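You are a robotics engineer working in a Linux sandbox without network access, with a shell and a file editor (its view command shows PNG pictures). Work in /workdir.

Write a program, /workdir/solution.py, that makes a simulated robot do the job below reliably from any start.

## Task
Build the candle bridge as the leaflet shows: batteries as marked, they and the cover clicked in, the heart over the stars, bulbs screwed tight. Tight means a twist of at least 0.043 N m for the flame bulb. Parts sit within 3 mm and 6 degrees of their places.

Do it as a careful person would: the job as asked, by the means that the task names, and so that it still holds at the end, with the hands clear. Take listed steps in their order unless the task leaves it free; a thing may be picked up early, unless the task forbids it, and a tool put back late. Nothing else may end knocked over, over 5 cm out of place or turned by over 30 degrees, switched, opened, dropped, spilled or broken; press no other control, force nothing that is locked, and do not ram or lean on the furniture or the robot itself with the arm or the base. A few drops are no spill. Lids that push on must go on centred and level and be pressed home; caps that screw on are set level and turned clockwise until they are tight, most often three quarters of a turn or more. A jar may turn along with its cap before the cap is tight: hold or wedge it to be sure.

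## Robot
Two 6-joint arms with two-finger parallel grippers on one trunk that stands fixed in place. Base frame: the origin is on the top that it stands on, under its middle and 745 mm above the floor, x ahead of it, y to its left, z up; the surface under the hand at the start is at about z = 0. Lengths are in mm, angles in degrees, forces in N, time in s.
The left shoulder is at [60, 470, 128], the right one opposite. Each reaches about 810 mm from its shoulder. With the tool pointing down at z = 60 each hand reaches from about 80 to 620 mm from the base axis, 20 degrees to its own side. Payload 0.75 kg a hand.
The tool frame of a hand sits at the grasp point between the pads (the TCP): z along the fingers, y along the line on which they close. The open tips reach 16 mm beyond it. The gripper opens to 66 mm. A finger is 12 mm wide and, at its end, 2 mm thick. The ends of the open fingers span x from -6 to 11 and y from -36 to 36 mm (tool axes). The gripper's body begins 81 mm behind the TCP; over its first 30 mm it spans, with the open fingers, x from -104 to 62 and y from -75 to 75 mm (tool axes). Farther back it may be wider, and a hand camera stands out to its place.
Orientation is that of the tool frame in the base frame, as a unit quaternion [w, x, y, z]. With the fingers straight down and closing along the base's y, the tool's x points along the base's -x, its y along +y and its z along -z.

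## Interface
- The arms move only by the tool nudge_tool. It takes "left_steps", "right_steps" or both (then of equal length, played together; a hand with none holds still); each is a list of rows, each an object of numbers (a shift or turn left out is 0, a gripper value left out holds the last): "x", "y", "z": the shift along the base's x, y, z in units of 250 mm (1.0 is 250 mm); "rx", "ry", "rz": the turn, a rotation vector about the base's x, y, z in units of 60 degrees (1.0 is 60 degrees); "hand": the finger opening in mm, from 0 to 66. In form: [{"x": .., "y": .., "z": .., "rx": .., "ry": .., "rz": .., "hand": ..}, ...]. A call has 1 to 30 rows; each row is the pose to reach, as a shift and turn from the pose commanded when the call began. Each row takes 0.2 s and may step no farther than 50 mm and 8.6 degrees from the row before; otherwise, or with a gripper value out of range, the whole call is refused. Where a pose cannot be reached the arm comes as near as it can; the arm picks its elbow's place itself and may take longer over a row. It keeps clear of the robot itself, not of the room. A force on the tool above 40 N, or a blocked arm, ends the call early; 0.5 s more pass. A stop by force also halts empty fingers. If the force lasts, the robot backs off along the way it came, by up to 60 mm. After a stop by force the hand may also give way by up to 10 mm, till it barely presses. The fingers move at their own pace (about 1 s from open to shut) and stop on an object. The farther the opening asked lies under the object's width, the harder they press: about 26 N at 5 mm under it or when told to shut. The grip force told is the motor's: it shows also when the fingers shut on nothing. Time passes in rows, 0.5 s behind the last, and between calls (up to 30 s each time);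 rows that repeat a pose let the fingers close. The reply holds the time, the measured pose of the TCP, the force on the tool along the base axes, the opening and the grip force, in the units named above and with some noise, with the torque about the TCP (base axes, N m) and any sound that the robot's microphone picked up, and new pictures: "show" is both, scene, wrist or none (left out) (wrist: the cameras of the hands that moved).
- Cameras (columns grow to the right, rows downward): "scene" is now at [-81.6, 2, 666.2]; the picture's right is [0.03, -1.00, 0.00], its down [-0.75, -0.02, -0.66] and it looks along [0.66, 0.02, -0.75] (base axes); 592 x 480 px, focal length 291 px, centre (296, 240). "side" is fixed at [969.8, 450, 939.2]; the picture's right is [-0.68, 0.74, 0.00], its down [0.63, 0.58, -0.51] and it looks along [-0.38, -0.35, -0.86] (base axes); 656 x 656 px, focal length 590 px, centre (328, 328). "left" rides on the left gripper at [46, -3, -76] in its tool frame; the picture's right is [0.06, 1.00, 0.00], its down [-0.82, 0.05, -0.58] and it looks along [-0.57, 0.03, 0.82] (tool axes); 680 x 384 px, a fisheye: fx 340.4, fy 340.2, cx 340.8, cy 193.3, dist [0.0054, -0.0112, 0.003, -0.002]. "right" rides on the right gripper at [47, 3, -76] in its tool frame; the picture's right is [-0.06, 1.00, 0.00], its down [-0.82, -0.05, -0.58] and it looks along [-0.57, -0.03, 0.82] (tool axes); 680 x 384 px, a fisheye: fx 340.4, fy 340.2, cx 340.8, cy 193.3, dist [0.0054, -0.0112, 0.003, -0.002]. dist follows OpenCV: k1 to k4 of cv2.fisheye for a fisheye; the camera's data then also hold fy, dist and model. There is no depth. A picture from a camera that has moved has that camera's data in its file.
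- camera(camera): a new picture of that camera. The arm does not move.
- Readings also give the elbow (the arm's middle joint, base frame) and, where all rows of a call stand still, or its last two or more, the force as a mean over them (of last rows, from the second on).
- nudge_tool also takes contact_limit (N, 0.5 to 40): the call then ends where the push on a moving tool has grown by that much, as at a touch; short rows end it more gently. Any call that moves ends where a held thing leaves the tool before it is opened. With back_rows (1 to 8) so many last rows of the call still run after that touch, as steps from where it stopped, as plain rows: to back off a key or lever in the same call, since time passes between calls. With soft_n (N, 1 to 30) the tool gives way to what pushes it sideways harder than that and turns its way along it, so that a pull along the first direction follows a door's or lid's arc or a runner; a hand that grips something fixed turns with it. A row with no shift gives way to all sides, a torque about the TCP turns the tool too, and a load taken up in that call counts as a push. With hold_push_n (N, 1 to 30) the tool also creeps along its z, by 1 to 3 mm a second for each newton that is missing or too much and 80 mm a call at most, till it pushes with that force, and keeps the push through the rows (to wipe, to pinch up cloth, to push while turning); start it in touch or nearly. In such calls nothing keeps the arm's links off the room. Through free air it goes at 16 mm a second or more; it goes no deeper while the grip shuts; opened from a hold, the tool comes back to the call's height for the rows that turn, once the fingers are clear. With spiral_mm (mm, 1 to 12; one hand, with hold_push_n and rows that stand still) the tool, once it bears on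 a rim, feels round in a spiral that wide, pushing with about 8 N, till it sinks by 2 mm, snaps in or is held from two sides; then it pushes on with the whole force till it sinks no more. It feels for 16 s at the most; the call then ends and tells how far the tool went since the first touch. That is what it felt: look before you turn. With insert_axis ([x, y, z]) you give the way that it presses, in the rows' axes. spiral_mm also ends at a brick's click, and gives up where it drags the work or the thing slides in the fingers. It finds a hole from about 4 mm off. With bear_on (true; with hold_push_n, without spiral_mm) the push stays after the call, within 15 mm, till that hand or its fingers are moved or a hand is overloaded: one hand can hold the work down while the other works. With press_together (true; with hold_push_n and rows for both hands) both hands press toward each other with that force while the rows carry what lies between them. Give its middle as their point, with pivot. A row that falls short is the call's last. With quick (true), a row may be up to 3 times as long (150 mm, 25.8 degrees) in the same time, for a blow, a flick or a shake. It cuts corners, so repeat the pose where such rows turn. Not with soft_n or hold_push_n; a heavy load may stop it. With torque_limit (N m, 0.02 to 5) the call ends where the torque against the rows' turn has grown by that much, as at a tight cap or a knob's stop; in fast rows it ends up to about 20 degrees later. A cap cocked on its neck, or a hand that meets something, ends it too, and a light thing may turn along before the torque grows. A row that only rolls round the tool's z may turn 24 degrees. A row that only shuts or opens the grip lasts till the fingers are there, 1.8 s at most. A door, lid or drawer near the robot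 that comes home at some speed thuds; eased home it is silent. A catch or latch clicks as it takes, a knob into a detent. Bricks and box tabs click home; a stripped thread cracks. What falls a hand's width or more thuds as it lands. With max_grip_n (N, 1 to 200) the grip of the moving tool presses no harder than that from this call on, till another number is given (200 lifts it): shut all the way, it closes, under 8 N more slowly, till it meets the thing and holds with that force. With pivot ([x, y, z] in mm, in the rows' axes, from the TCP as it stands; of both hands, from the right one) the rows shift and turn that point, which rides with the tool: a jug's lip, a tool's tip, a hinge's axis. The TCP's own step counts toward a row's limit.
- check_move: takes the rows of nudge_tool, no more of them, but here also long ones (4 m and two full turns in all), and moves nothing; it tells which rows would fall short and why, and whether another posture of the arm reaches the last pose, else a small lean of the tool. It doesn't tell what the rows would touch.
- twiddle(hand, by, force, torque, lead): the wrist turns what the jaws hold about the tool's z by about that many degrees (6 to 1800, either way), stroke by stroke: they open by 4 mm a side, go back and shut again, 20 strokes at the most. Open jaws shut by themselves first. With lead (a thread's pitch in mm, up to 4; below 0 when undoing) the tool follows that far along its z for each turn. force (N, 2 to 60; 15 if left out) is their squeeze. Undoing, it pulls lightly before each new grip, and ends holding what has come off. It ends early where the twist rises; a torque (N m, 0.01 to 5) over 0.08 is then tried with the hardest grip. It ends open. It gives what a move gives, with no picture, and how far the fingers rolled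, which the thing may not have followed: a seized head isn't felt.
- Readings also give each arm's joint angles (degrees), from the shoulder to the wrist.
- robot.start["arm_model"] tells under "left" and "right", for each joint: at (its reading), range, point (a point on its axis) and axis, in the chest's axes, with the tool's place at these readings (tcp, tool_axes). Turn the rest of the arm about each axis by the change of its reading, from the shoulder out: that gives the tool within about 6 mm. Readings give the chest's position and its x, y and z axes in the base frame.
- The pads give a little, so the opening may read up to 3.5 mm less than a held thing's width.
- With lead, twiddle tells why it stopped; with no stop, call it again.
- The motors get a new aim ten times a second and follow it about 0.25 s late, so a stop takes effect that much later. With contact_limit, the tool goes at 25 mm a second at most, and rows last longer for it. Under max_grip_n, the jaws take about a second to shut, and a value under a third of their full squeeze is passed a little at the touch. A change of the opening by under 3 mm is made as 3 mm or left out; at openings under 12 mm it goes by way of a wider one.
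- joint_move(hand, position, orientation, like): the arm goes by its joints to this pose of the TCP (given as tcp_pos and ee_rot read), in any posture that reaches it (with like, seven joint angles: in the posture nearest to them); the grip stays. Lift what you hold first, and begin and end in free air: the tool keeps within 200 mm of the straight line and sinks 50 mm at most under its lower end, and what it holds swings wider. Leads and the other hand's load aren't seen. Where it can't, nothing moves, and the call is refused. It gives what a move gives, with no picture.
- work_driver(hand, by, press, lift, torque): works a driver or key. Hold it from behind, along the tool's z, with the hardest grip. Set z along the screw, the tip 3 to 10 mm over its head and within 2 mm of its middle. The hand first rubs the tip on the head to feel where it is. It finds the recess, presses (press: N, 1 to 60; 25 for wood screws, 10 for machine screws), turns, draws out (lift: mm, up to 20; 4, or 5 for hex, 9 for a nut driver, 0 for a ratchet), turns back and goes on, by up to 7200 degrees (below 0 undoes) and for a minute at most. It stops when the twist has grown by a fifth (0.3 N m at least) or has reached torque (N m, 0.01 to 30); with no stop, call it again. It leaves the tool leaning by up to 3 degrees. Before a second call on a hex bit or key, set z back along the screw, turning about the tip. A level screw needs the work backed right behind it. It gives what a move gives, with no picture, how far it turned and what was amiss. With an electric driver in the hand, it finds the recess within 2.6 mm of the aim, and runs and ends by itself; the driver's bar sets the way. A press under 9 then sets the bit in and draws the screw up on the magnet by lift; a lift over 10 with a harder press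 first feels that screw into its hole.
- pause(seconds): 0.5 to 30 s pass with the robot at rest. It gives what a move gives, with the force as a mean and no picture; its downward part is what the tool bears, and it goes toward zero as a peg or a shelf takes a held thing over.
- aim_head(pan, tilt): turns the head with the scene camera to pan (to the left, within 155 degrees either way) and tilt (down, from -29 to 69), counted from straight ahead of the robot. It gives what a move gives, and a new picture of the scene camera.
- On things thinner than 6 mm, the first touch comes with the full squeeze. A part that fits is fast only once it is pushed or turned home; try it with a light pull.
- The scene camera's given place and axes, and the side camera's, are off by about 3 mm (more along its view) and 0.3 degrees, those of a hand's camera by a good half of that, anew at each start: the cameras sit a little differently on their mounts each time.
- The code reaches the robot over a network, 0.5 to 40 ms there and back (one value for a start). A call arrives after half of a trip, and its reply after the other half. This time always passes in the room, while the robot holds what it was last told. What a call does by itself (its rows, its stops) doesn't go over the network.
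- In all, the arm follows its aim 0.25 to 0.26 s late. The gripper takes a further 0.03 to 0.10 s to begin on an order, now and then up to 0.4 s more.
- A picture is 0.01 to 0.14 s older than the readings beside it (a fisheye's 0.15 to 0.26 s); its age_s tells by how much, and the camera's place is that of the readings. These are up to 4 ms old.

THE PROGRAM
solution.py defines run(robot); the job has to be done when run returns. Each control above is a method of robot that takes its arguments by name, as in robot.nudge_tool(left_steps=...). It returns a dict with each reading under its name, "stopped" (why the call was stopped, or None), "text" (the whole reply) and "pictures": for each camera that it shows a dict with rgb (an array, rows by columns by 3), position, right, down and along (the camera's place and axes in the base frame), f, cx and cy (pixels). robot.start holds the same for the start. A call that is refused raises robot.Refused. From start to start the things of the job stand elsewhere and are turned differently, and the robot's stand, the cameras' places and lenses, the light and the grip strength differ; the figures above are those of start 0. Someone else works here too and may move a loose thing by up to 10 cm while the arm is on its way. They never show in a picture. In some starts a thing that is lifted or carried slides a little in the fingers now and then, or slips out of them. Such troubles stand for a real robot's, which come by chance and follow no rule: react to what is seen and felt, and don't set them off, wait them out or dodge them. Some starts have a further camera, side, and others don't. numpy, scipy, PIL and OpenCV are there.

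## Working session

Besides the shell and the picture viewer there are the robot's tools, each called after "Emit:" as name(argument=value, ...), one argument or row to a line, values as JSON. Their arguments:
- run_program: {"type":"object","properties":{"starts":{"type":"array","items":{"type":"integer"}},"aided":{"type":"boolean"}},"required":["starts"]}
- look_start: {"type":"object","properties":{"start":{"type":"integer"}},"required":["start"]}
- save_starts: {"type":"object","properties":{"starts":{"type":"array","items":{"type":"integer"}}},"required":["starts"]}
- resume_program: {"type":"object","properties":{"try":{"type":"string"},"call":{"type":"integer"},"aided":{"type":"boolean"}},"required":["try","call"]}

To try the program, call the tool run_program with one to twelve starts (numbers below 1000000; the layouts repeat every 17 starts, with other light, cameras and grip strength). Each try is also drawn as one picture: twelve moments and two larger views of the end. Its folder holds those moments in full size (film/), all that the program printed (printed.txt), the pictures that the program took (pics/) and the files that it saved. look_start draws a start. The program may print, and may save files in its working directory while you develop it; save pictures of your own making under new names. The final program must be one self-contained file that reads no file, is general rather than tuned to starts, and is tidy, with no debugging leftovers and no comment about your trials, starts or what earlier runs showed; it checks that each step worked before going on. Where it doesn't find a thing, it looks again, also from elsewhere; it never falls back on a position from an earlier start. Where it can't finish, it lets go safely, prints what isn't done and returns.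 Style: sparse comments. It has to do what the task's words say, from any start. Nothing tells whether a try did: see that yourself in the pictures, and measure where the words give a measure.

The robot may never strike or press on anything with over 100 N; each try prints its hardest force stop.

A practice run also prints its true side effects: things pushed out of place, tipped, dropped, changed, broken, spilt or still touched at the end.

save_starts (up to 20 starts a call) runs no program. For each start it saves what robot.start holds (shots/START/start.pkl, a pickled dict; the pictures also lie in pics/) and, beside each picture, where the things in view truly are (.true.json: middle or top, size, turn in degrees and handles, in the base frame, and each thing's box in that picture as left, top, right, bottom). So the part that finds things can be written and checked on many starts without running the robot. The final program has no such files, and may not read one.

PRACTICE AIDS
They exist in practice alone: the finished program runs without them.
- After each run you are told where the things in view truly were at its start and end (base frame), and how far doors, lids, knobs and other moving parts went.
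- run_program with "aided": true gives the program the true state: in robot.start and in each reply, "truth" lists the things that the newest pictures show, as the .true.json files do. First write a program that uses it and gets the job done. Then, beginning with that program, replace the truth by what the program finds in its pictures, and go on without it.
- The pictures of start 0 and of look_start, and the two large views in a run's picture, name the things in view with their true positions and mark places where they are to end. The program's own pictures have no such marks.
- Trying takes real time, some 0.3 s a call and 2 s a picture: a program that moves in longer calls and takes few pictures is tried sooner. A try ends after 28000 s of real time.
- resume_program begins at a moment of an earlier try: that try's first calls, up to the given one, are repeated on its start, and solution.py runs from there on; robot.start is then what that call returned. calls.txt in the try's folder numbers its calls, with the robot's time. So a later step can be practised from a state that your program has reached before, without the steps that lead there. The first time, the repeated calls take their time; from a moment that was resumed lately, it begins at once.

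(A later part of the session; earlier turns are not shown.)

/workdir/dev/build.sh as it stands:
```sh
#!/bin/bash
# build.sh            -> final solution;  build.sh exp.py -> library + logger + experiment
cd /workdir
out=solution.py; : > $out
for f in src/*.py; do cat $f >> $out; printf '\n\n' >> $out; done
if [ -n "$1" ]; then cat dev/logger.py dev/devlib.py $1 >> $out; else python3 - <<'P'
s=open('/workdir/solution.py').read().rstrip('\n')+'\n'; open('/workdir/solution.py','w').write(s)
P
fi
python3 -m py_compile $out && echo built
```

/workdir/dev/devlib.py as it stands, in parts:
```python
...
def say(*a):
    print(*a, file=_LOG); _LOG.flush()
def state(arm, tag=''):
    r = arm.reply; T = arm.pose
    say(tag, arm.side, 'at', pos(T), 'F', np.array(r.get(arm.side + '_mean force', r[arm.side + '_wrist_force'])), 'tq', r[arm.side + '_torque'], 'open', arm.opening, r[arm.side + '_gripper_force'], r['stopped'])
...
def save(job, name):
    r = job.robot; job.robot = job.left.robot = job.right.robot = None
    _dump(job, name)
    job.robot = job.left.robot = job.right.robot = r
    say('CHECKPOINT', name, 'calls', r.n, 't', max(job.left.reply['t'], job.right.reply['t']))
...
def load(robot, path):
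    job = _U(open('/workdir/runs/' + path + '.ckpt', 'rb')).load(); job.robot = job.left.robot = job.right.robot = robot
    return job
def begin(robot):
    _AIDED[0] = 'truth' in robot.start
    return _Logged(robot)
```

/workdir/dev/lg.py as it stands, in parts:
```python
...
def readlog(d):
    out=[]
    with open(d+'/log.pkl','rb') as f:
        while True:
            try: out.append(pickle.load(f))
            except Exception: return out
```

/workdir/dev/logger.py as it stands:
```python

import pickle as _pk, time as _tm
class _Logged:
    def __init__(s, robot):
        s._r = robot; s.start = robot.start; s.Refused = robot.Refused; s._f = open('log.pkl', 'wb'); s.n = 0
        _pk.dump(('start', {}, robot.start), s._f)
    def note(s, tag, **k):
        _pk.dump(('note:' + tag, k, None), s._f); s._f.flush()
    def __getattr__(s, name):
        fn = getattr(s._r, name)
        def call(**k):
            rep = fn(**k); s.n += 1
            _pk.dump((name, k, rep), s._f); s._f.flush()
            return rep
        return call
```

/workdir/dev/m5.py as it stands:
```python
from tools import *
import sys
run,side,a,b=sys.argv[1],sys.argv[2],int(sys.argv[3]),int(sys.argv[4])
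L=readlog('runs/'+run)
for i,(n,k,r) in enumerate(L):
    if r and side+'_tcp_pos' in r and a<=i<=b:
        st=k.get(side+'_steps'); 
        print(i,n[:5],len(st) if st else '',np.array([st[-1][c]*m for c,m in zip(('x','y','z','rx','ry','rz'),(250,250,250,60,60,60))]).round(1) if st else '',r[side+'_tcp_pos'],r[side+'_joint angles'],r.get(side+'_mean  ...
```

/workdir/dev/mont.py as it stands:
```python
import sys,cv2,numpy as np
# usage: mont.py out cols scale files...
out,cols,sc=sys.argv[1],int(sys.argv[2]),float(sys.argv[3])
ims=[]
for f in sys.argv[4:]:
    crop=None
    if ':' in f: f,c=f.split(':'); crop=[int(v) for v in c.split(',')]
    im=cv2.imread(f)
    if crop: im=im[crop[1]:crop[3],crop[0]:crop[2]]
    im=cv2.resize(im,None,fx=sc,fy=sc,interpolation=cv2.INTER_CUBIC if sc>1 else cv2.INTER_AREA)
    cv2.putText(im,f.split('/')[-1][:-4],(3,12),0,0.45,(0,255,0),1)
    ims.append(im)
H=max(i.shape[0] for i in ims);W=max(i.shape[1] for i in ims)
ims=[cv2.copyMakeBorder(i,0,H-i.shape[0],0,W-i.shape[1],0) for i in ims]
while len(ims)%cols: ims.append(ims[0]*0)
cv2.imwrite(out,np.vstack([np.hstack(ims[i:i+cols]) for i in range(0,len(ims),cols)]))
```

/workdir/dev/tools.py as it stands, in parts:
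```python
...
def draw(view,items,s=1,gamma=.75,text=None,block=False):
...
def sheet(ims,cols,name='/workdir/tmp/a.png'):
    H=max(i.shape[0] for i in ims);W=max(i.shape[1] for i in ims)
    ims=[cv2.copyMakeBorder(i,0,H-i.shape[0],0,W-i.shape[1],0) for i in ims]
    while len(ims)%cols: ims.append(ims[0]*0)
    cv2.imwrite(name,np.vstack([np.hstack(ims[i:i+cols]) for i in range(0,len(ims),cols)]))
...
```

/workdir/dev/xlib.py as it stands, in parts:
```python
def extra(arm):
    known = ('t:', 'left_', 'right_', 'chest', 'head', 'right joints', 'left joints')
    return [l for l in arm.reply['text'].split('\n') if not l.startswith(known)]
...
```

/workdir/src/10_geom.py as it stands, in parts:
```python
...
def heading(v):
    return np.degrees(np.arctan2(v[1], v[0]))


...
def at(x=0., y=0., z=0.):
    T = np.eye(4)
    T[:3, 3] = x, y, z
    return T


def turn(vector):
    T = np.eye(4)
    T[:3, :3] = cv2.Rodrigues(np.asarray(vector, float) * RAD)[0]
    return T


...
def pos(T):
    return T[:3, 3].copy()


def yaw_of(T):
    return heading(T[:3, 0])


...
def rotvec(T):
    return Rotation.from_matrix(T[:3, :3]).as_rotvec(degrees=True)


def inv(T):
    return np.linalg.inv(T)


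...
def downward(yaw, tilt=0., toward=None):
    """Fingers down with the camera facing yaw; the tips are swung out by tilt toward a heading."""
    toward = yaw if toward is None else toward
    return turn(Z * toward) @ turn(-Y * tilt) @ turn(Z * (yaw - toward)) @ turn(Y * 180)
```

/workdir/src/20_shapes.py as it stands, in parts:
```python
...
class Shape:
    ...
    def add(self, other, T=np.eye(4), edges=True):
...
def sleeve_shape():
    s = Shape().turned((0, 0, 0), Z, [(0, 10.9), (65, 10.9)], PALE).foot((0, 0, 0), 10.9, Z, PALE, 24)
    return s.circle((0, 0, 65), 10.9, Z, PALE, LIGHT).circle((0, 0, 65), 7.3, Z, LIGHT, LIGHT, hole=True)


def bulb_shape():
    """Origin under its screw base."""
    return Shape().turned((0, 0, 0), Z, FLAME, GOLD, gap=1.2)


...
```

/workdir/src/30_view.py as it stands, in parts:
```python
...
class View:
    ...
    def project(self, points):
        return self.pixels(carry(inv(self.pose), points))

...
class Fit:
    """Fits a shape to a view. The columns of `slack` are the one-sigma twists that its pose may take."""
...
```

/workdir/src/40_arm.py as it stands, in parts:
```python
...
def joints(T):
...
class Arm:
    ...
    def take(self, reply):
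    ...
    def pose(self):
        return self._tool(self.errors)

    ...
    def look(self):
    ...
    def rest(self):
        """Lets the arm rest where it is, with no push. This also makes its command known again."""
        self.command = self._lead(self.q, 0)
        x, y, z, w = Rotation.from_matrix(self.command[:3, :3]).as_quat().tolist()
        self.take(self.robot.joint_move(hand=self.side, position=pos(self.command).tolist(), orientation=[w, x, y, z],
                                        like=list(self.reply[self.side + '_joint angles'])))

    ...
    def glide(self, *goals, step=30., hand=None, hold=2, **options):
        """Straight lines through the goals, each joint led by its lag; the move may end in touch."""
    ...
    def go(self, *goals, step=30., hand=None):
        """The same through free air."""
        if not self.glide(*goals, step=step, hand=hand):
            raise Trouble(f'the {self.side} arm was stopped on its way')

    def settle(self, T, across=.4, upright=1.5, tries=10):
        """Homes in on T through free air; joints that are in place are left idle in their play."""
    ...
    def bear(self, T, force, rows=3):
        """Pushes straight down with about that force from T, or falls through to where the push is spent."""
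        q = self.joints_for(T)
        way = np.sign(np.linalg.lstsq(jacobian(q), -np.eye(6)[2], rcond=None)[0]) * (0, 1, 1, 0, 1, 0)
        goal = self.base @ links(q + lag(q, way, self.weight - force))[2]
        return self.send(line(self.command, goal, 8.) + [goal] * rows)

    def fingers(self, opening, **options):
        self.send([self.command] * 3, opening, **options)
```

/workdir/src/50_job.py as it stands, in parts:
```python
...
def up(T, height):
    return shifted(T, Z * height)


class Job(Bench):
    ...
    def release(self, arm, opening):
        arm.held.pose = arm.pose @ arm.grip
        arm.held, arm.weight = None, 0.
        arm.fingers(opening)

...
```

View /workdir/runs/021_start10/film.png

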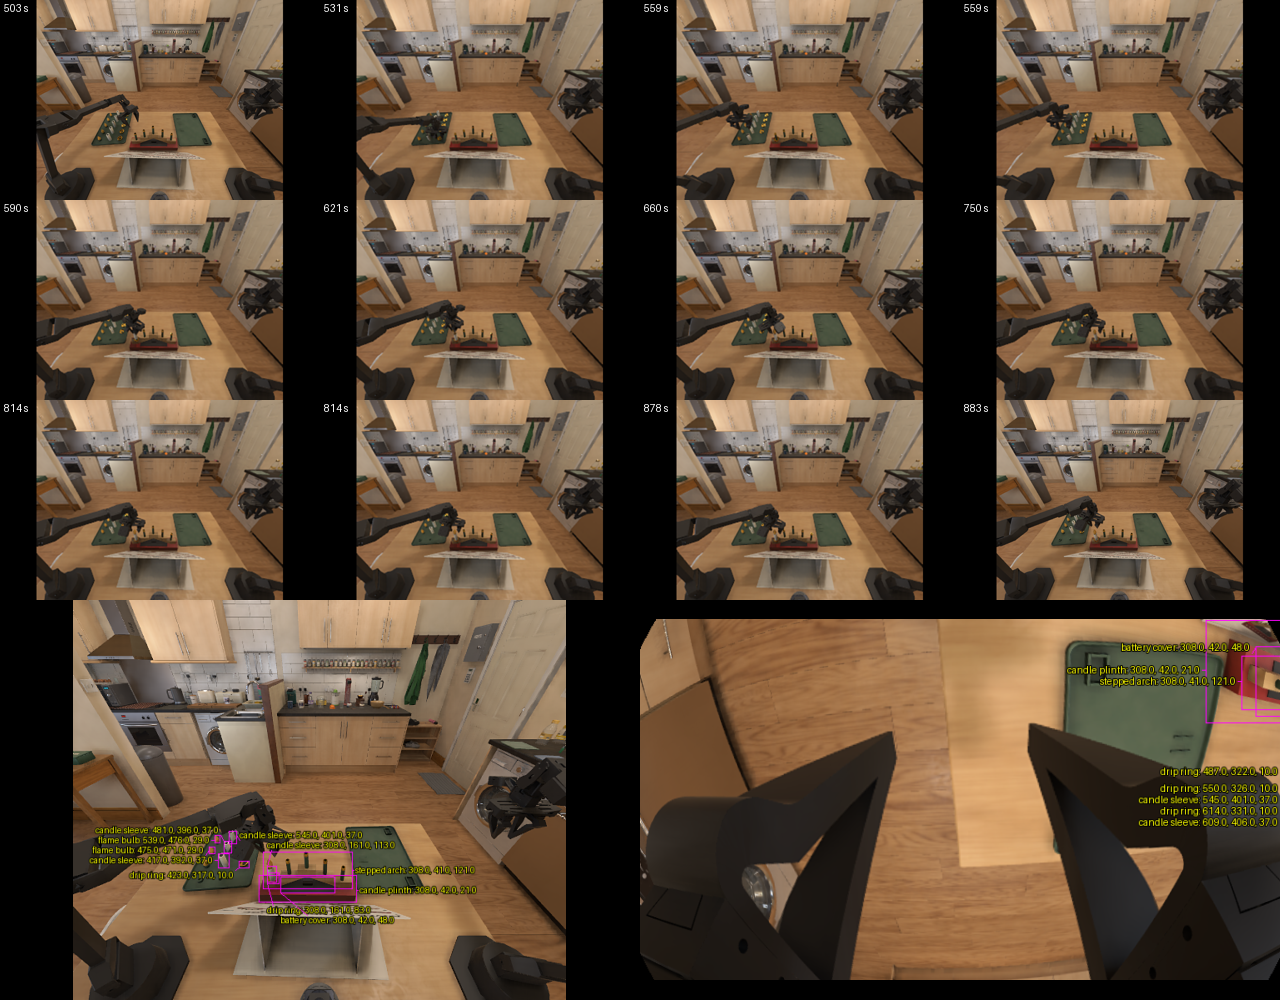

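```bash
cd /workdir && cat dev/tools.py dev/lg.py; cat runs/021_start10/pics/598_left.json | head -c 600; echo; python3 - <<'P'
import sys; sys.path.insert(0,'dev')
from lg import readlog
L=readlog('runs/021_start10')
for n,k,r in L[:6]:
    if r and 'truth' in r and r['truth']:
        print(n, [(t['name'],t['centre']) for t in r['truth'] if 'bulb' in t['name']])
P
```

```text
import sys,glob,pickle,json,time
sys.path.insert(0,'/workdir/dev')
from lg import readlog
for _f in sorted(glob.glob('/workdir/src/*.py')): exec(compile(open(_f).read(),_f,'exec'))
np.set_printoptions(precision=2,suppress=True,linewidth=220)
COL=[(0,0,255),(255,255,255),(255,0,255),(255,128,0),(0,255,255),(0,255,0),(255,255,0),(200,255,200),(128,128,255)]
def draw(view,items,s=1,gamma=.75,text=None,block=False):
    im=(255*(view.rgb[:,:,::-1]/255.)**gamma).astype(np.uint8)
    if block:
        g=np.stack(np.meshgrid(np.arange(im.shape[1]*1.),np.arange(im.shape[0]*1.)),-1)[::2,::2]
        m=view.clear(view.rays(g.reshape(-1,2))@view.pose[:3,:3]*200).reshape(g.shape[:2]).astype(np.uint8)
        cs,_=cv2.findContours(m,cv2.RETR_LIST,cv2.CHAIN_APPROX_NONE); cv2.drawContours(im,[c*2 for c in cs],-1,(0,255,0),1)
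    if s!=1: im=cv2.resize(im,None,fx=s,fy=s,interpolation=cv2.INTER_CUBIC)
    for it in items:
        if isinstance(it,Fit): shape,T=it.shape,inv(it.camera)@it.pose
        else: shape,T=it[0],inv(view.pose)@it[1]
        p,o,k=shape.edges(pos(inv(T))); q=carry(T,p); ok=view.clear(q)
        for u,kk in zip(view.pixels(q[ok]),k[ok]): cv2.circle(im,tuple(int(v) for v in np.round(((u+.5)*s-.5)*8)),8,(0,255,0) if isinstance(it,Fit) else COL[kk],-1,cv2.LINE_AA,3)
    if text: cv2.putText(im,text,(3,14),0,.5,(0,0,0),3); cv2.putText(im,text,(3,14),0,.5,(255,255,255),1)
    return im
def sheet(ims,cols,name='/workdir/tmp/a.png'):
    H=max(i.shape[0] for i in ims);W=max(i.shape[1] for i in ims)
    ims=[cv2.copyMakeBorder(i,0,H-i.shape[0],0,W-i.shape[1],0) for i in ims]
    while len(ims)%cols: ims.append(ims[0]*0)
    cv2.imwrite(name,np.vstack([np.hstack(ims[i:i+cols]) for i in range(0,len(ims),cols)]))
def rect_im(view,T,xr,yr,s=4,gamma=.7):
    x,y=np.meshgrid(np.arange(xr[0],xr[1],1/s),np.arange(yr[1],yr[0],-1/s))
    uv=view.project(carry(T,np.stack([x,y,0*x],-1))).astype(np.float32)
    im=np.clip(cv2.remap(view.rgb[:,:,::-1].copy(),uv[...,0],uv[...,1],cv2.INTER_CUBIC),0,255); im=(255*(im/255.)**gamma).astype(np.uint8)
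    st=5 if s>=6 else 10
    for v in range(int(np.ceil(xr[0]/st)*st),int(xr[1]),st):
        a=int((v-xr[0])*s); cv2.line(im,(a,0),(a,6),(0,255,0))
        if v%(2*st)==0: cv2.putText(im,str(v),(a-8,18),0,.35,(0,255,0))
    for v in range(int(np.ceil(yr[0]/st)*st),int(yr[1]),st):
        a=int((yr[1]-v)*s); cv2.line(im,(0,a),(6,a),(0,255,0)); cv2.putText(im,str(v),(8,a+3),0,.35,(0,255,0))
    return im

from scipy.spatial import cKDTree
def refine(make,theta,obs,sigma=3.,iters=6,reach0=5,verbose=True):
    """obs: list of (view, pose, slack, camera, extra); make(theta, extra)->Shape"""
    theta=np.array(theta,float); t0=theta.copy(); sigma=np.broadcast_to(sigma,theta.shape); fits=[None]*len(obs)
    for it in range(iters):
        H=np.diag(1/sigma**2); g=-(theta-t0)/sigma**2; reach=max(2.5,reach0-it); tot=[0,0]
        for i,(v,pose,sl,cam,extra) in enumerate(obs):
            sh=make(theta,extra)
            if fits[i] is None: fits[i]=Fit(v,sh,pose,sl,cam)
            f=fits[i]; f.shape=sh; f._refine(reach); f._refine(reach); f.camera,f.pose=f._poses(f.z)
            q,out,kind,moves=f._edges(f.z)
            if len(q)<8: continue
            off,sure=f._offsets(q,out,kind,reach); mm=v.mm_per_px(q); tot[0]+=f.matched; tot[1]+=f.seen
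            Jz=np.einsum('ni,nik->nk',out,moves)/mm[:,None]; T=inv(f.camera)@f.pose; Jt=[]
            for j in range(len(theta)):
                t=theta.copy(); t[j]+=.01; p=carry(T,make(t,extra).edges(pos(inv(T)))[0]); d,k=cKDTree(p).query(q)
                Jt.append(np.where(d<.05,((p[k]-q)*out).sum(1),0)/.01/mm)
            Jt=np.array(Jt).T; sp=reach/4; w=sure/(1+(off/sp)**2)**2/(1.5*sp)**2
            A=Jz.T@(w[:,None]*Jz)+np.eye(Jz.shape[1]); B=Jz.T@(w[:,None]*Jt); gz=Jz.T@(w*off)-f.z
            H+=Jt.T@(w[:,None]*Jt)-B.T@np.linalg.solve(A,B); g+=Jt.T@(w*off)-B.T@np.linalg.solve(A,gz)
        theta+=np.linalg.solve(H,g)*1.3
        if verbose: print(it,theta,tot)
    print('sd',np.sqrt(np.diag(np.linalg.inv(H))))
    return theta,fits
import pickle
def readlog(d):
    out=[]
    with open(d+'/log.pkl','rb') as f:
        while True:
            try: out.append(pickle.load(f))
            except Exception: return out
{"position": [360.0, 146.4, 287.6], "right": [-0.2912, -0.9566, -0.0144], "down": [-0.8066, 0.2375, 0.5413], "along": [-0.5144, 0.1692, -0.8406], "f": 340.4, "cx": 340.8, "cy": 193.3, "fy": 340.2, "dist": [0.0054, -0.0112, 0.003, -0.002], "model": "fisheye", "age_s": 0.201}
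start [('flame bulb', [603.0, 481.0, 29.0]), ('flame bulb', [539.0, 476.0, 29.0]), ('flame bulb', [475.0, 471.0, 29.0])]
nudge_tool [('flame bulb', [603.0, 481.0, 29.0]), ('flame bulb', [539.0, 476.0, 29.0]), ('flame bulb', [475.0, 471.0, 29.0])]
camera [('flame bulb', [603.0, 481.0, 29.0]), ('flame bulb', [539.0, 476.0, 29.0]), ('flame bulb', [475.0, 471.0, 29.0])]
nudge_tool [('flame bulb', [603.0, 481.0, 29.0]), ('flame bulb', [539.0, 476.0, 29.0]), ('flame bulb', [475.0, 471.0, 29.0])]
camera [('flame bulb', [603.0, 481.0, 29.0]), ('flame bulb', [539.0, 476.0, 29.0]), ('flame bulb', [475.0, 471.0, 29.0])]
joint_move [('flame bulb', [603.0, 481.0, 29.0]), ('flame bulb', [539.0, 476.0, 29.0]), ('flame bulb', [475.0, 471.0, 29.0])]
```

```bash
cd /workdir && cat >> dev/tools.py <<'P'

class _U(pickle.Unpickler):
    def persistent_load(self, n): return globals()[n]
def loadjob(path):
    return _U(open('/workdir/runs/' + path + '.ckpt', 'rb')).load()
class Replay:
    """feeds logged pictures to an arm's look()"""
    def __init__(s): s.rep=None
    def camera(s, camera): return s.rep
def views(run, job, side):
    arm=getattr(job,side); arm.robot=Replay()
    for i,(n,k,r) in enumerate(readlog('/workdir/runs/'+run)):
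        if r and side+'_tcp_pos' in r: arm.take(r)
        if n=='camera' and k['camera']==side:
            arm.robot.rep=r; yield i,arm.look()
P
cat > dev/b1.py <<'P'
from tools import *
j=loadjob('020_start10/bulbover'); arm=j.left
ims=[]
for i,v in views('021_start10',j,'left'):
    top=j.arch.pose@at(120,0,34+70.5)
    b=Fit(v,bulb_shape(),top@at(z=-6),np.diag([3,3,3,2,2,0.]),camera=False)
    v.blocker.add(bulb_shape(),inv(v.pose)@b.pose,edges=False)
    s=Fit(v,sleeve_shape(),b.pose@at(z=-61),np.diag([1,1,3,1.5,1.5,0.]),camera=False)
    print(i,pos(arm.pose),'bulb',pos(b.pose),rotvec(b.pose)[:2],b.matched,b.seen,'sleeve',pos(s.pose),s.matched,s.seen,pos(inv(s.pose)@b.pose))
    im=draw(v,[b,s],s=3); c=((v.project(pos(top))+.5)*3).astype(int); ims.append(im[max(0,c[1]-260):c[1]+260,c[0]-130:c[0]+130])
sheet(ims,6)
P
cd dev && python3 b1.py
```

```text
2 [309.26 164.7  175.01] bulb [311.23 163.81 141.35] [1.89 0.04] 38 39 sleeve [310.59 164.81  77.55] 51 72 [-0.75 -1.17 63.8 ]
4 [309.44 164.56 174.23] bulb [311.18 163.6  141.11] [-0.02  0.04] 39 39 sleeve [311.16 164.32  79.15] 51 69 [-1.05 -1.22 61.94]
7 [309.62 164.77 174.31] bulb [311.06 163.76 141.13] [0.24 0.17] 56 56 sleeve [311.02 164.42  78.71] 55 78 [-1.03 -0.92 62.41]
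9 [309.64 164.76 174.61] bulb [311.23 163.67 141.31] [-0.16  0.03] 56 56 sleeve [311.26 164.39  79.28] 61 79 [-1.08 -1.26 62.01]
11 [309.19 163.27 174.23] bulb [309.95 162.6  138.46] [ 0.21 -0.6 ] 42 56 sleeve [310.44 163.82  77.9 ] 50 79 [-2.    1.28 60.53]
13 [309.57 162.81 173.73] bulb [310.34 163.18 139.42] [1.08 0.02] 45 56 sleeve [310.38 163.15  78.08] 54 76 [-0.63  0.91 61.32]
15 [310.43 161.04 169.25] bulb [310.63 163.02 139.37] [-0.69 -0.04] 43 56 sleeve [310.99 163.47  78.67] 58 74 [-0.63  0.78 60.7 ]
17 [312.91 162.88 168.25] bulb [309.8  163.26 138.38] [0.09 0.82] 44 56 sleeve [310.55 163.89  78.55] 59 74 [-0.7   1.64 59.81]
19 [314.91 162.36 168.57] bulb [310.83 163.18 137.67] [-0.45 -0.09] 40 56 sleeve [311.02 163.63  78.6 ] 57 73 [-0.61  0.67 59.07]
21 [320.33 161.87 157.85] bulb [309.08 163.13 137.39] [-0.64 -0.16] 62 66 sleeve [308.96 163.24  79.31] 62 76 [-0.18  0.41 58.08]
25 [320.72 162.9  209.29] bulb [310.95 163.55 138.91] [1.58 0.55] 43 54 sleeve [309.17 163.78  76.67] 60 73 [ 0.4   0.72 62.25]
```

View /workdir/tmp/a.png

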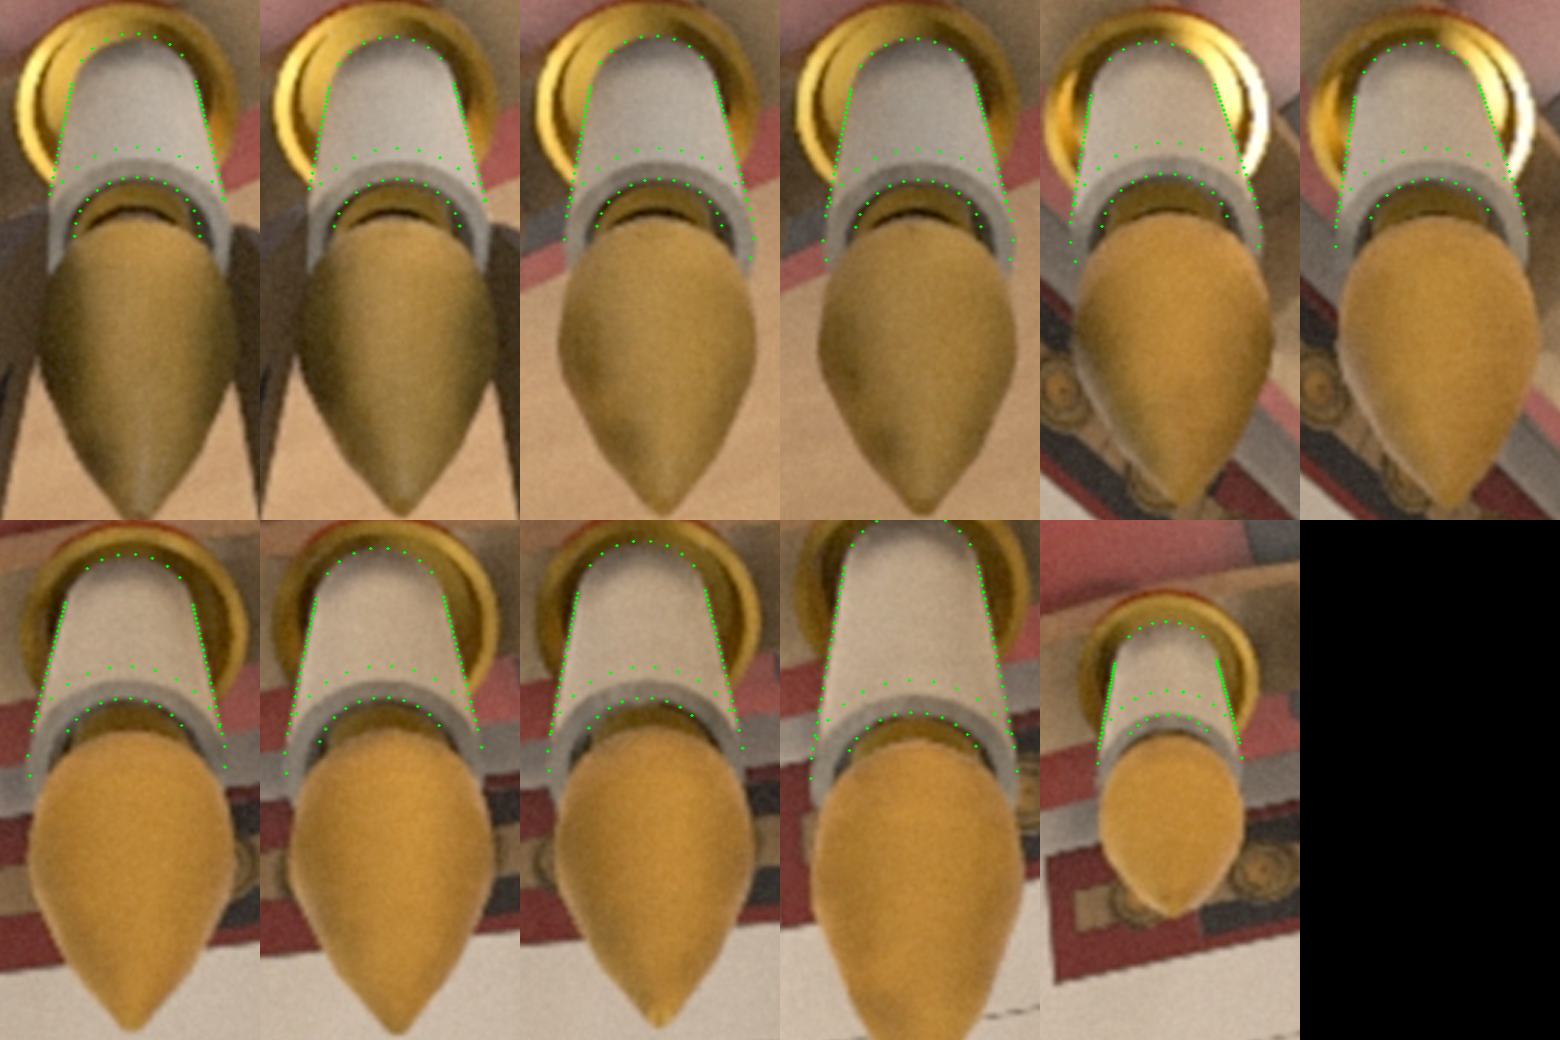

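```bash
cd /workdir && cat > dev/x12b.py <<'P'
def roll(arm, by, rows=1, hold=3, **k):
    c = arm.command
    steps = [dict(zip(('rx','ry','rz'), map(float, c[:3,2]*by*min(1,(i+1)/rows)/60))) for i in range(rows+hold)]
    arm.take(arm.robot.nudge_tool(**{arm.side+'_steps': steps}, **k))
    if arm.reply['stopped']: say('STOP', arm.reply['stopped']); arm.rest()
    else: arm.command = c @ turn(Z*by)
def tq(arm): return float(np.array(arm.reply[arm.side+'_torque']) @ arm.pose[:3,2])
def run(robot):
    j = load(begin(robot), '020_start10/bulbover'); _AIDED[0] = False
    arm = j.left; robot = j.robot
    T = arm.pose
    arm.glide(up(T, -13), step=2.); state(arm, 'down')
    arm.bear(arm.pose, 3); state(arm, 'bear')
    arm.rest(); G = arm.pose; bulb = arm.held; j.release(arm, 28)
    say('q', arm.q)
    for k, F in enumerate((10, 10, 10, 10, 10, 18, 200)):
        start = -120 - arm.q[5]
        roll(arm, start, rows=int(abs(start)/22)+1); say('back', arm.q, '%.3f' % tq(arm))
        if k == 0:
            out = []
            for i in range(8): roll(arm, 20); out.append((round(tq(arm), 2), round(joints(inv(arm.base)@arm.command)[5]-arm.q[5], 2)))
            say('free', out); out = []
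            for i in range(8): roll(arm, -20); out.append((round(tq(arm), 2), round(joints(inv(arm.base)@arm.command)[5]-arm.q[5], 2)))
            say('free back', out)
        v = arm.look()
        f = Fit(v, bulb_shape(), bulb.pose, np.diag([2,2,2,1,1,0.]), camera=False); say('bulb', pos(f.pose), 'in tool', pos(inv(arm.pose)@f.pose))
        G = at(*pos(f.pose)) @ at(z=32) @ downward(heading(-arm.pose[:3,0]))
        arm.rest(); arm.settle(G, .3, 1.)
        arm.fingers(0, max_grip_n=F); state(arm, 'shut')
        arm.bear(arm.pose, 2); state(arm, 'bear')
        out = []
        for i in range(12):
            roll(arm, 20); out.append('%.2f/%.1f/%.1f%s' % (tq(arm), joints(inv(arm.base)@arm.command)[5]-arm.q[5], arm.pose[2,3], ''.join(extra(arm))))
        say('stroke', k, F, ' '.join(out)); state(arm, 'end'); arm.look()
        arm.rest(); arm.fingers(28)
        if k == 2: save(j, 'stroke3')
    arm.go(up(arm.pose, 50))
P
cat dev/xlib.py dev/x12b.py > dev/x12.py; dev/build.sh dev/x12.py
```

```text
built
```

Emit:
resume_program(
  try="020_start10",
  call=512,
)

```text
start 10: the program ran to its end; ended at 890 s after 204 calls; force stops 0; side effects: none; picture: runs/022_start10/film.png
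truly, at the start (base frame, mm): candle plinth middle [423.0, 65.0, 21.0], turned 83.0 degrees; stepped arch middle [474.0, -346.0, 101.0], turned -178.0 degrees; drip ring middle [614.0, 331.0, 10.0], turned 94.0 degrees; candle sleeve middle [609.0, 406.0, 37.0], turned 94.0 degrees; drip ring middle [551.0, 326.0, 10.0], turned 94.0 degrees; candle sleeve middle [545.0, 401.0, 37.0], turned 94.0 degrees; drip ring middle [487.0, 321.0, 10.0], turned 94.0 degrees; candle sleeve middle [481.0, 396.0, 37.0], turned 94.0 degrees; drip ring middle [423.0, 317.0, 10.0], turned 94.0 degrees; candle sleeve middle [417.0, 391.0, 37.0], turned 94.0 degrees; drip ring middle [359.0, 312.0, 10.0], turned 94.0 degrees; candle sleeve middle [354.0, 387.0, 37.0], turned 94.0 degrees; blue battery middle [585.0, -182.0, 17.0], turned 92.0 degrees; blue battery middle [515.0, -184.0, 17.0], turned 92.0 degrees; blue battery middle [445.0, -187.0, 17.0], turned 92.0 degrees; battery cover middle [471.0, -269.0, 15.0], turned -178.0 degrees
truly, at the end (base frame, mm): candle plinth middle [315.0, 46.0, 21.0], turned 86.0 degrees; stepped arch middle [316.0, 46.0, 121.0], turned 86.0 degrees; drip ring middle [614.0, 331.0, 10.0], turned 94.0 degrees; candle sleeve middle [609.0, 406.0, 37.0], turned 94.0 degrees; drip ring middle [550.0, 326.0, 10.0], turned 94.0 degrees; candle sleeve middle [545.0, 401.0, 37.0], turned 94.0 degrees; drip ring middle [487.0, 322.0, 10.0], turned 94.0 degrees; candle sleeve middle [481.0, 396.0, 37.0], turned 94.0 degrees; drip ring middle [423.0, 317.0, 10.0], turned 94.0 degrees; candle sleeve middle [417.0, 392.0, 37.0], turned 94.0 degrees; drip ring middle [323.0, 166.0, 83.0], turned 63.0 degrees; candle sleeve middle [324.0, 166.0, 113.0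], turned 60.0 degrees; battery cover middle [315.0, 46.0, 48.0], turned 87.0 degrees; flame bulb middle [603.0, 481.0, 29.0], turned 94.0 degrees; flame bulb middle [539.0, 476.0, 29.0], turned 94.0 degrees; flame bulb middle [475.0, 471.0, 29.0], turned 94.0 degrees
```

```bash
cd /workdir && grep -v '^   fit' runs/022_start10/notes.txt | sed -E 's/\[ +/[/g; s/ +/ /g; s/np.float64//g' | cut -c1-330
```

```text
down left at [309.2 164.7 175. ] F [1.5 -1.9 4.6] tq [0.19, 0.18, 0.01] open 18.1 8.5 None
bear left at [309.3 164.7 174.3] F [3.2 -3.2 8.7] tq [0.15, 0.24, 0.0] open 18.1 9.0 None
q [-51. 6.9 91.5 -0.3 80.8 -20.3]
back [-51. 6.9 91.5 -0.5 80.6 -119.6] 0.040
free [(-0.02, (0.1)), (0.03, (-0.27)), (-0.03, (0.21)), (-0.01, (0.01)), (0.0, (-0.07)), (-0.02, (-0.01)), (0.04, (0.22)), (0.01, (0.09))]
free back [(0.01, (-0.27)), (0.01, (-0.26)), (0.04, (-0.27)), (0.06, (-0.11)), (-0.0, (-0.25)), (-0.04, (-0.07)), (-0.0, (-0.09)), (0.01, (-0.07))]
bulb [310.5 164.7 142.3] in tool [-1. -0.6 33.4]
shut left at [310.4 164.7 174.8] F [-0.9 0.6 0.5] tq [-0.18, -0.07, 0.03] open 18.1 8.0 None
bear left at [310.6 164.6 174.7] F [4.4 -4.9 11.6] tq [0.22, 0.24, -0.01] open 18.1 8.5 None
stroke 0 10 -0.02/0.4/174.6 -0.02/0.3/174.5 -0.02/0.5/174.4 -0.04/0.5/174.5 -0.05/0.5/174.4 -0.05/0.5/174.3 -0.06/0.3/174.1 -0.05/0.4/174.0 -0.02/0.5/173.9 -0.04/0.6/173.8 -0.04/0.6/173.7 -0.02/0.7/173.6
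end left at [309.6 164.1 173.6] F [-1.4 1.5 3.3] tq [-0.06, 0.13, 0.02] open 18.1 8.4 None
back [-51. 7. 91.5 -0.3 80.6 -119.6] 0.040
bulb [310.6 165.1 141. ] in tool [-1.4 -0.2 32.8]
shut left at [311.1 164.5 172.5] F [1.1 -1.6 -0.2] tq [-0.21, -0.31, 0.0] open 18.1 8.5 None
bear left at [311.3 164.5 172.4] F [2.9 -3.8 9.5] tq [0.25, 0.26, 0.0] open 18.1 8.1 None
stroke 1 10 -0.04/0.7/172.3 -0.03/0.5/172.1 -0.05/0.4/172.0 -0.06/0.4/171.8 -0.07/0.4/171.7 -0.03/0.5/171.5 -0.04/0.7/171.5 -0.05/0.5/171.2 -0.05/0.5/171.1 -0.07/0.5/171.1 -0.04/0.2/170.8 -0.00/-0.2/170.8
end left at [310. 164.3 170.8] F [1.1 -2.8 6. ] tq [0.23, 0.11, 0.0] open 18.1 8.7 None
back [-51. 7.3 91.7 -0.2 80.2 -119.9] -0.010
bulb [310.6 165.1 140.1] in tool [-1.3 0.6 31. ]
shut left at [310.8 165.1 172.4] F [1.9 -3. -0. ] tq [0.03, 0.05, 0.01] open 18.1 8.2 None
bear left at [311.1 165. 172.3] F [4.4 -5.1 10.8] tq [0.24, 0.21, 0.0] open 18.1 8.3 None
stroke 2 10 -0.04/0.2/172.2 -0.05/0.4/172.1 -0.02/0.3/171.8 0.00/0.2/171.9 -0.05/0.6/171.7 -0.07/-0.0/171.5 -0.01/0.3/171.4 0.01/0.6/171.4 -0.04/0.4/171.3 -0.01/-0.0/171.2 -0.06/0.3/171.0 -0.02/0.5/170.9
end left at [309.3 164.2 170.9] F [-1.9 1.9 1.5] tq [-0.16, -0.04, 0.02] open 18.1 8.6 None
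CHECKPOINT stroke3 calls 93 t 751.3
back [-51.1 7.1 91.9 -0.3 80.2 -119.5] 0.020
bulb [310.7 164.6 139.5] in tool [-1. -0.7 31.7]
shut left at [310.6 164.3 170.3] F [-2.9 4.1 0.3] tq [-0.12, -0.04, 0.01] open 18.1 8.4 None
bear left at [310.7 164.3 170.2] F [4.6 -5.1 10.2] tq [0.2, 0.24, 0.0] open 18.1 8.5 None
stroke 3 10 -0.02/0.3/170.1 -0.04/0.6/170.1 -0.07/0.6/170.0 -0.03/0.5/169.9 -0.02/0.3/169.8 -0.05/0.6/169.7 -0.03/0.6/169.6 -0.04/0.7/169.2 -0.02/-0.1/169.1 -0.07/0.5/169.0 -0.06/0.6/168.9 -0.04/0.5/168.8
end left at [310.2 164.1 168.8] F [1.8 -2.2 5.3] tq [0.03, 0.17, 0.04] open 18.1 8.1 None
back [-51.2 7.5 91.7 0.1 80.2 -119.7] 0.020
bulb [310.5 163.8 139.1] in tool [0.2 0. 30.1]
shut left at [310.6 164.1 171.5] F [1.8 -2.2 -0.1] tq [0.0, 0.13, 0.06] open 18.1 8.2 None
bear left at [310.8 164.1 171.3] F [4.6 -4.7 10.4] tq [0.23, 0.25, -0.02] open 18.1 7.6 None
stroke 4 10 -0.02/0.1/171.3 -0.03/0.6/171.1 0.02/0.1/171.0 -0.07/0.5/170.9 -0.08/0.6/170.8 -0.14/1.1/170.8 -0.08/0.7/170.2 -0.17/1.2/170.0 -0.15/1.1/169.9 -0.05/0.5/169.8 -0.11/0.4/169.7 -0.12/1.0/169.7
end left at [311. 164.9 169.7] F [-2.6 3.4 0.9] tq [-0.29, -0.15, 0.12] open 17.8 8.2 None
back [-50.8 7.3 91.9 -0.4 80. -119.4] -0.020
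bulb [310.8 163.4 138.7] in tool [1.1 0.2 31.2]
shut left at [310.2 163.1 171.4] F [0.5 0.3 -0.8] tq [-0.21, -0.06, 0.0] open 17.6 16.7 None
bear left at [310.3 163.1 171.2] F [4.3 -5.1 10.6] tq [0.27, 0.27, 0.0] open 17.6 16.6 None
STOP stopped in row 4 (left hand): the held thing left the tool; the commanded pose is now the measured one
stroke 5 18 -0.13/1.1/170.7 -0.14/0.9/170.6 -0.15/0.7/170.6 -0.07/0.4/171.0 -0.03/0.0/169.4 -0.08/0.5/169.7 -0.06/0.4/169.9 -0.11/0.8/170.0 -0.06/0.9/170.2 -0.06/0.2/170.3 0.00/0.3/170.6 -0.02/0.0/170.7
end left at [318.8 174.6 170.7] F [3.3 2.3 1. ] tq [0.16, 0.1, 0.02] open 0.0 23.9 None
back [-51.4 7. 92. -0.2 80.1 -118.6] 0.170
bulb [310.3 164.6 141.8] in tool [-2.5 -1.7 29.5]
shut left at [309.8 161.9 174.8] F [-2.8 -1.6 3.5] tq [0.15, -0.05, -0.05] open 0.0 24.2 None
bear left at [308.5 159.2 174.3] F [1.5 -4.4 3.5] tq [-0.04, -0.21, 0.01] open 0.0 24.2 None
stroke 6 200 -0.02/-0.0/173.2 -0.02/0.3/171.7 -0.02/0.2/171.5 -0.01/0.1/171.5 -0.04/0.3/171.4 -0.02/0.1/171.3 -0.01/-0.0/171.2 -0.01/0.1/171.0 -0.02/0.0/170.8 0.01/0.1/170.7 -0.00/0.2/170.7 -0.01/0.2/170.6
end left at [309.3 162.6 170.6] F [0.3 -0.4 1.5] tq [-0.08, -0.04, 0.01] open 0.0 24.5 None
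```

```bash
cd /workdir && ls runs/022_start10/pics/*.png | wc -l; python3 dev/mont.py tmp/a.png 3 0.75 $(ls runs/022_start10/pics/*_left.png | tail -9); python3 dev/m5.py 022_start10 left 126 175 | cut -c1-230 | sed -E 's/\[ +/[/g; s/ +/ /g'
```

```text
15
126 nudge 3 [0. 0. 0. -0. -0. 0.] [308.8, 161.7, 171.8] [50.9, 7.4, 0.0, 91.4, 0.4, 80.6, 119.5] [1.8, -2.25, -0.12] 18.1 None
127 nudge 5 [-1. 0.7 -8. 0.8 0.7 0.1] [309.0, 161.7, 171.7] [50.9, 7.4, 0.0, 91.5, 0.3, 80.5, 119.5] [4.57, -4.66, 10.41] 18.1 NoneTraceback (most recent call last):
  File "/workdir/dev/m5.py", line 8, in <module>
    print(i,n[:5],len(st) if st else '',np.array([st[-1][c]*m for c,m in zip(('x','y','z','rx','ry','rz'),(250,250,250,60,60,60))]).round(1) if st else '',r[side+'_tcp_pos'],r[side+'_joint angles'],r.get(side+'_mean force',r[side+'_wrist_force']),r[side+'_opening'],r['stopped'])
                                                  ~~~~~~^^^
KeyError: 'x'
```

View /workdir/tmp/a.png

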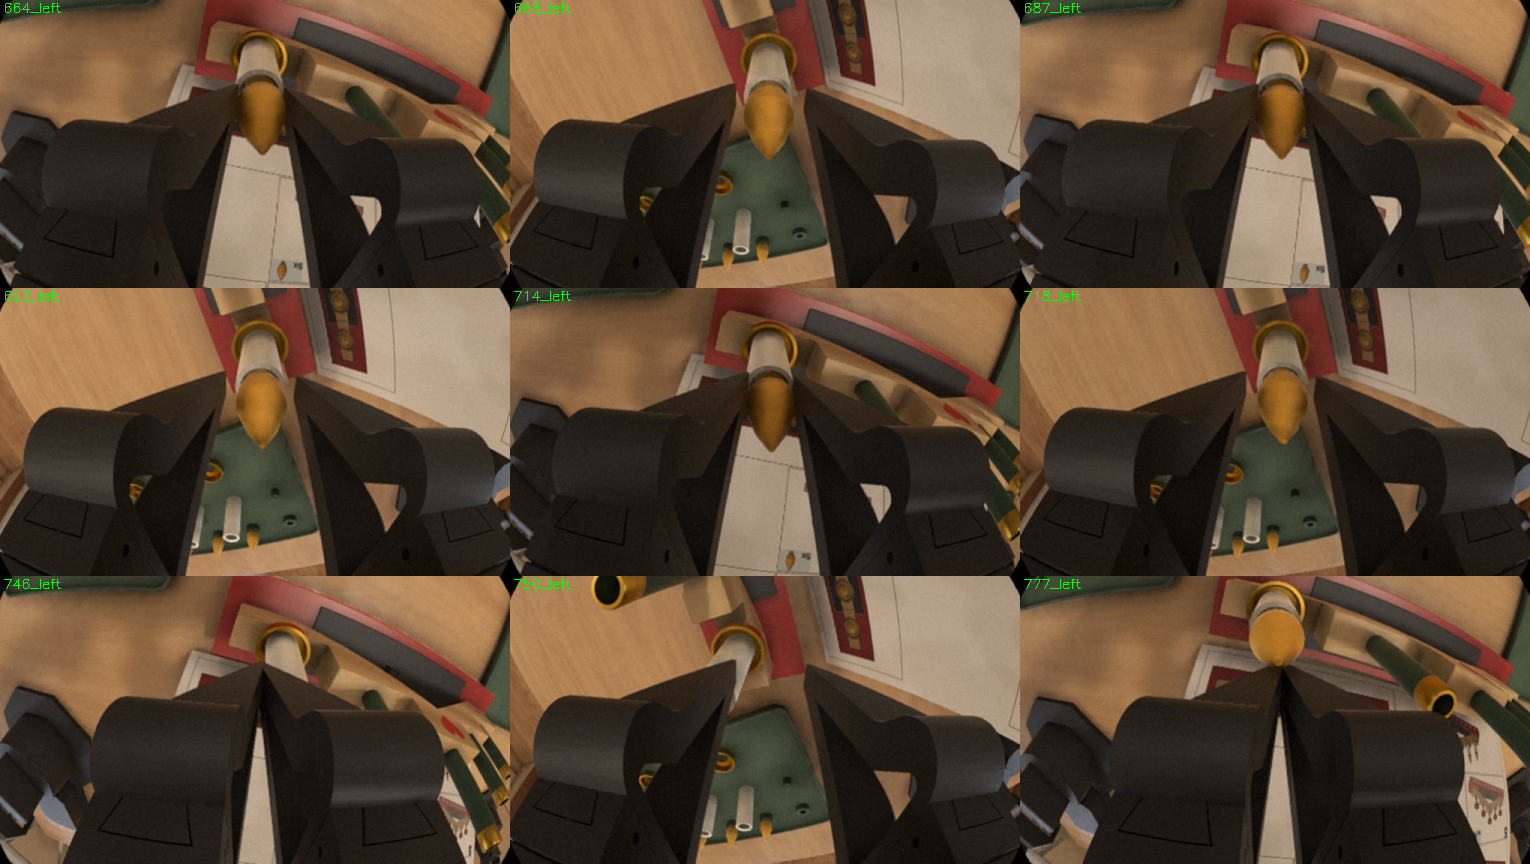

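```bash
cd /workdir
sed -i "s/st\[-1\]\[c\]/st[-1].get(c,0)/" dev/m5.py
cd dev && python3 - <<'P'
from tools import *
Ls=pickle.load(open('../tmp/layouts.pkl','rb'))
print(type(Ls))
for k in (Ls if isinstance(Ls,dict) else range(len(Ls))):
    d=Ls[k]; print(k,' '.join('%s(%.0f,%.0f,%.0f)'%(n,*pos(T)[:2],yaw_of(T)) for n,T in d.items()))
P
cat k7.py; sed -n 1,60p x5.py | cut -c1-200
```

```text
<class 'dict'>
0 P(471,70,94) L(456,381,0) R(470,-258,1) F(270,-53,-1)
1 P(434,79,103) L(469,398,0) R(486,-255,2) F(281,46,0)
2 P(481,61,92) L(468,393,-0) R(475,-252,-0) F(272,-11,-0)
3 P(486,69,92) L(482,395,1) R(473,-252,2) F(264,1,-1)
4 P(515,49,111) L(477,379,-1) R(481,-268,3) F(271,-2,-3)
5 P(445,57,79) L(479,388,-2) R(479,-261,3) F(262,10,-3)
6 P(492,81,98) L(470,402,-0) R(482,-241,-1) F(266,96,5)
7 P(501,61,90) L(467,383,2) R(464,-257,-0) F(267,81,-2)
8 P(439,70,85) L(476,399,-2) R(481,-247,-2) F(253,-43,-1)
9 P(500,81,86) L(466,407,2) R(461,-243,-2) F(253,140,0)
10 P(425,68,83) L(478,397,5) R(470,-256,2) F(258,22,-1)
11 P(514,79,92) L(470,402,2) R(466,-253,-0) F(262,153,2)
12 P(459,79,82) L(465,398,-1) R(485,-247,-2) F(267,100,1)
13 P(472,69,90) L(480,386,2) R(491,-240,1) F(259,38,1)
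14 P(435,60,106) L(459,389,-2) R(485,-267,-3) F(283,18,-1)
15 P(483,73,85) L(468,392,-0) R(469,-260,-1) F(272,82,0)
16 P(447,61,103) L(464,390,1) R(468,-256,0) F(258,-37,2)
import sys; sys.path.insert(0,'/workdir/dev')
from tools import *
def jac(q):
    T=links(q)[2]
    return np.array([twist_between(T,links(q+d*1e-3)[2])*1e3 for d in np.eye(6)]).T
def rd(r,side):
    w,x,y,z=r[side+'_ee_rot']; T=at(*r[side+'_tcp_pos']); T[:3,:3]=Rotation.from_quat([x,y,z,w]).as_matrix(); return T
def est(r,side):
    base=at(60,470 if side=='left' else -470,128)
    q=np.array(r[side+'_joint angles'])[[0,1,3,4,5,6]]*((-1,1,1,-1,1,-1) if side=='left' else 1)
    W=1/np.array([.07,.07,.07,.04,.04,.04]); J=jac(q)*W[:,None]; e=twist_between(base@links(q)[2],rd(r,side))*W
    return q+np.linalg.solve(J.T@J+np.eye(6)/.035**2,J.T@e)
def track(d,side):
    L=readlog(d); base=at(60,470 if side=='left' else -470,128); C=None; out=[]
    for i,(name,k,r) in enumerate(L):
        if name=='joint_move' and k['hand']==side:
            w,x,y,z=k['orientation']; C=at(*k['position']); C[:3,:3]=Rotation.from_quat([x,y,z,w]).as_matrix(); rows=[C]
        elif name=='nudge_tool' and side+'_steps' in k and C is not None:
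            rows=[twisted(C,np.array([s.get(a,0) for a in ('x','y','z','rx','ry','rz')])*(250,250,250,60,60,60)) for s in k[side+'_steps']]; C=rows[-1]
        elif name=='pause' and C is not None: rows=[C]
        else: continue
        out.append(dict(i=i,qc=np.array([joints(inv(base)@T) for T in rows]),q=est(r,side),C=C,r=r,k=k))
    return out
if __name__=='__main__':
    o=track(''+sys.argv[1]+'','right'); p=o[0]
    for e in o:
        print(e['i'],'dqc',e['qc'][-1]-p['qc'][-1],'dq',e['q']-p['q'],'lag',e['qc'][-1]-e['q']); p=e
def extra(arm):
    known = ('t:', 'left_', 'right_', 'chest', 'head', 'right joints', 'left joints')
    return [l for l in arm.reply['text'].split('\n') if not l.startswith(known)]
def fit_cell(self, cell, seat, opening, hold_press):
    arm, plinth = self.right, self.plinth
    def handle(pose, tilt):
        return flat(*pos(pose), yaw_of(pose)) @ downward(0, tilt) @ at(-2.5, 0, -11)
    def place():
        return plinth.pose @ at(seat, 0, SEAT_Z)
    tilt = self.least_tilt(arm, lambda t: [up(handle(place(), t), 45)])
    say('tilt', tilt, 'clear', self.clearance(arm, [up(handle(place(), tilt), h) for h in (0, 40)], skip=[plinth]))
    self.grasp(arm, cell, lambda: handle(cell.pose, tilt), 42, 26, 40, weight=.7)
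    arm.go(up(arm.pose, 45), step=15.)
    self.inspect(arm)
    self.travel(arm, arm.within(up(place() @ inv(arm.grip), 75)))
    self.need(arm, plinth, view=self.inspect(arm))
    arm.go(up(place() @ inv(arm.grip), 40), step=15.)
    self.need(arm, plinth, view=self.inspect(arm))
    arm.settle(up(place() @ inv(arm.grip), 30))
    goal = place() @ inv(arm.grip)
    arm.glide(up(goal, 6), step=6.)
    self.note(f'lowered {twist_between(goal, arm.pose)} {extra(arm)}', arm)
    if hold_press:
        for F in (4, 8, 12, 16, 20, 24):
            arm.bear(up(goal, arm.pose[2, 3] - goal[2, 3]), F)
            self.note(f'hold-push {F} {twist_between(goal, arm.pose)} {extra(arm)}', arm)
        arm.look()
    arm.rest()
    self.release(arm, 31)
    self.note('released', arm)
    arm.go(up(arm.pose, 35), step=10.)
    arm.look()
    arm.fingers(opening)
    tip = place() @ at(z=np.sqrt(169 - (opening / 2) ** 2)) @ downward(0, tilt) @ at(-2.5, 0, -17)
    arm.settle(up(tip, 22), .8, 3)
    arm.glide(up(tip, 7), step=6.)
    self.note(f'touch {twist_between(tip, arm.pose)} {extra(arm)}', arm)
    for F in (4, 8, 12, 16, 20, 24, 28):
        arm.bear(up(tip, arm.pose[2, 3] - tip[2, 3]), F)
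        self.note(f'push {F} {twist_between(tip, arm.pose)} {extra(arm)}', arm)
    arm.look()
    arm.rest()
    arm.go(up(tip, 50), step=10.)
    arm.fingers(OPEN)
    arm.look()
    cell.pose = place()
def run(robot):
    j = Job(begin(robot)); j.survey(); save(j, 'survey')
    j.carry_plinth(); j.note('parked %s %s' % (pos(j.plinth.pose), yaw_of(j.plinth.pose))); save(j, 'plinth')
    _WATCH.update(['candle plinth', 'blue battery'])
    fit_cell(j, j.cells[0], 61, 12, False); save(j, 'cell1')
    fit_cell(j, j.cells[1], 0, 0, True); save(j, 'cell2')
```

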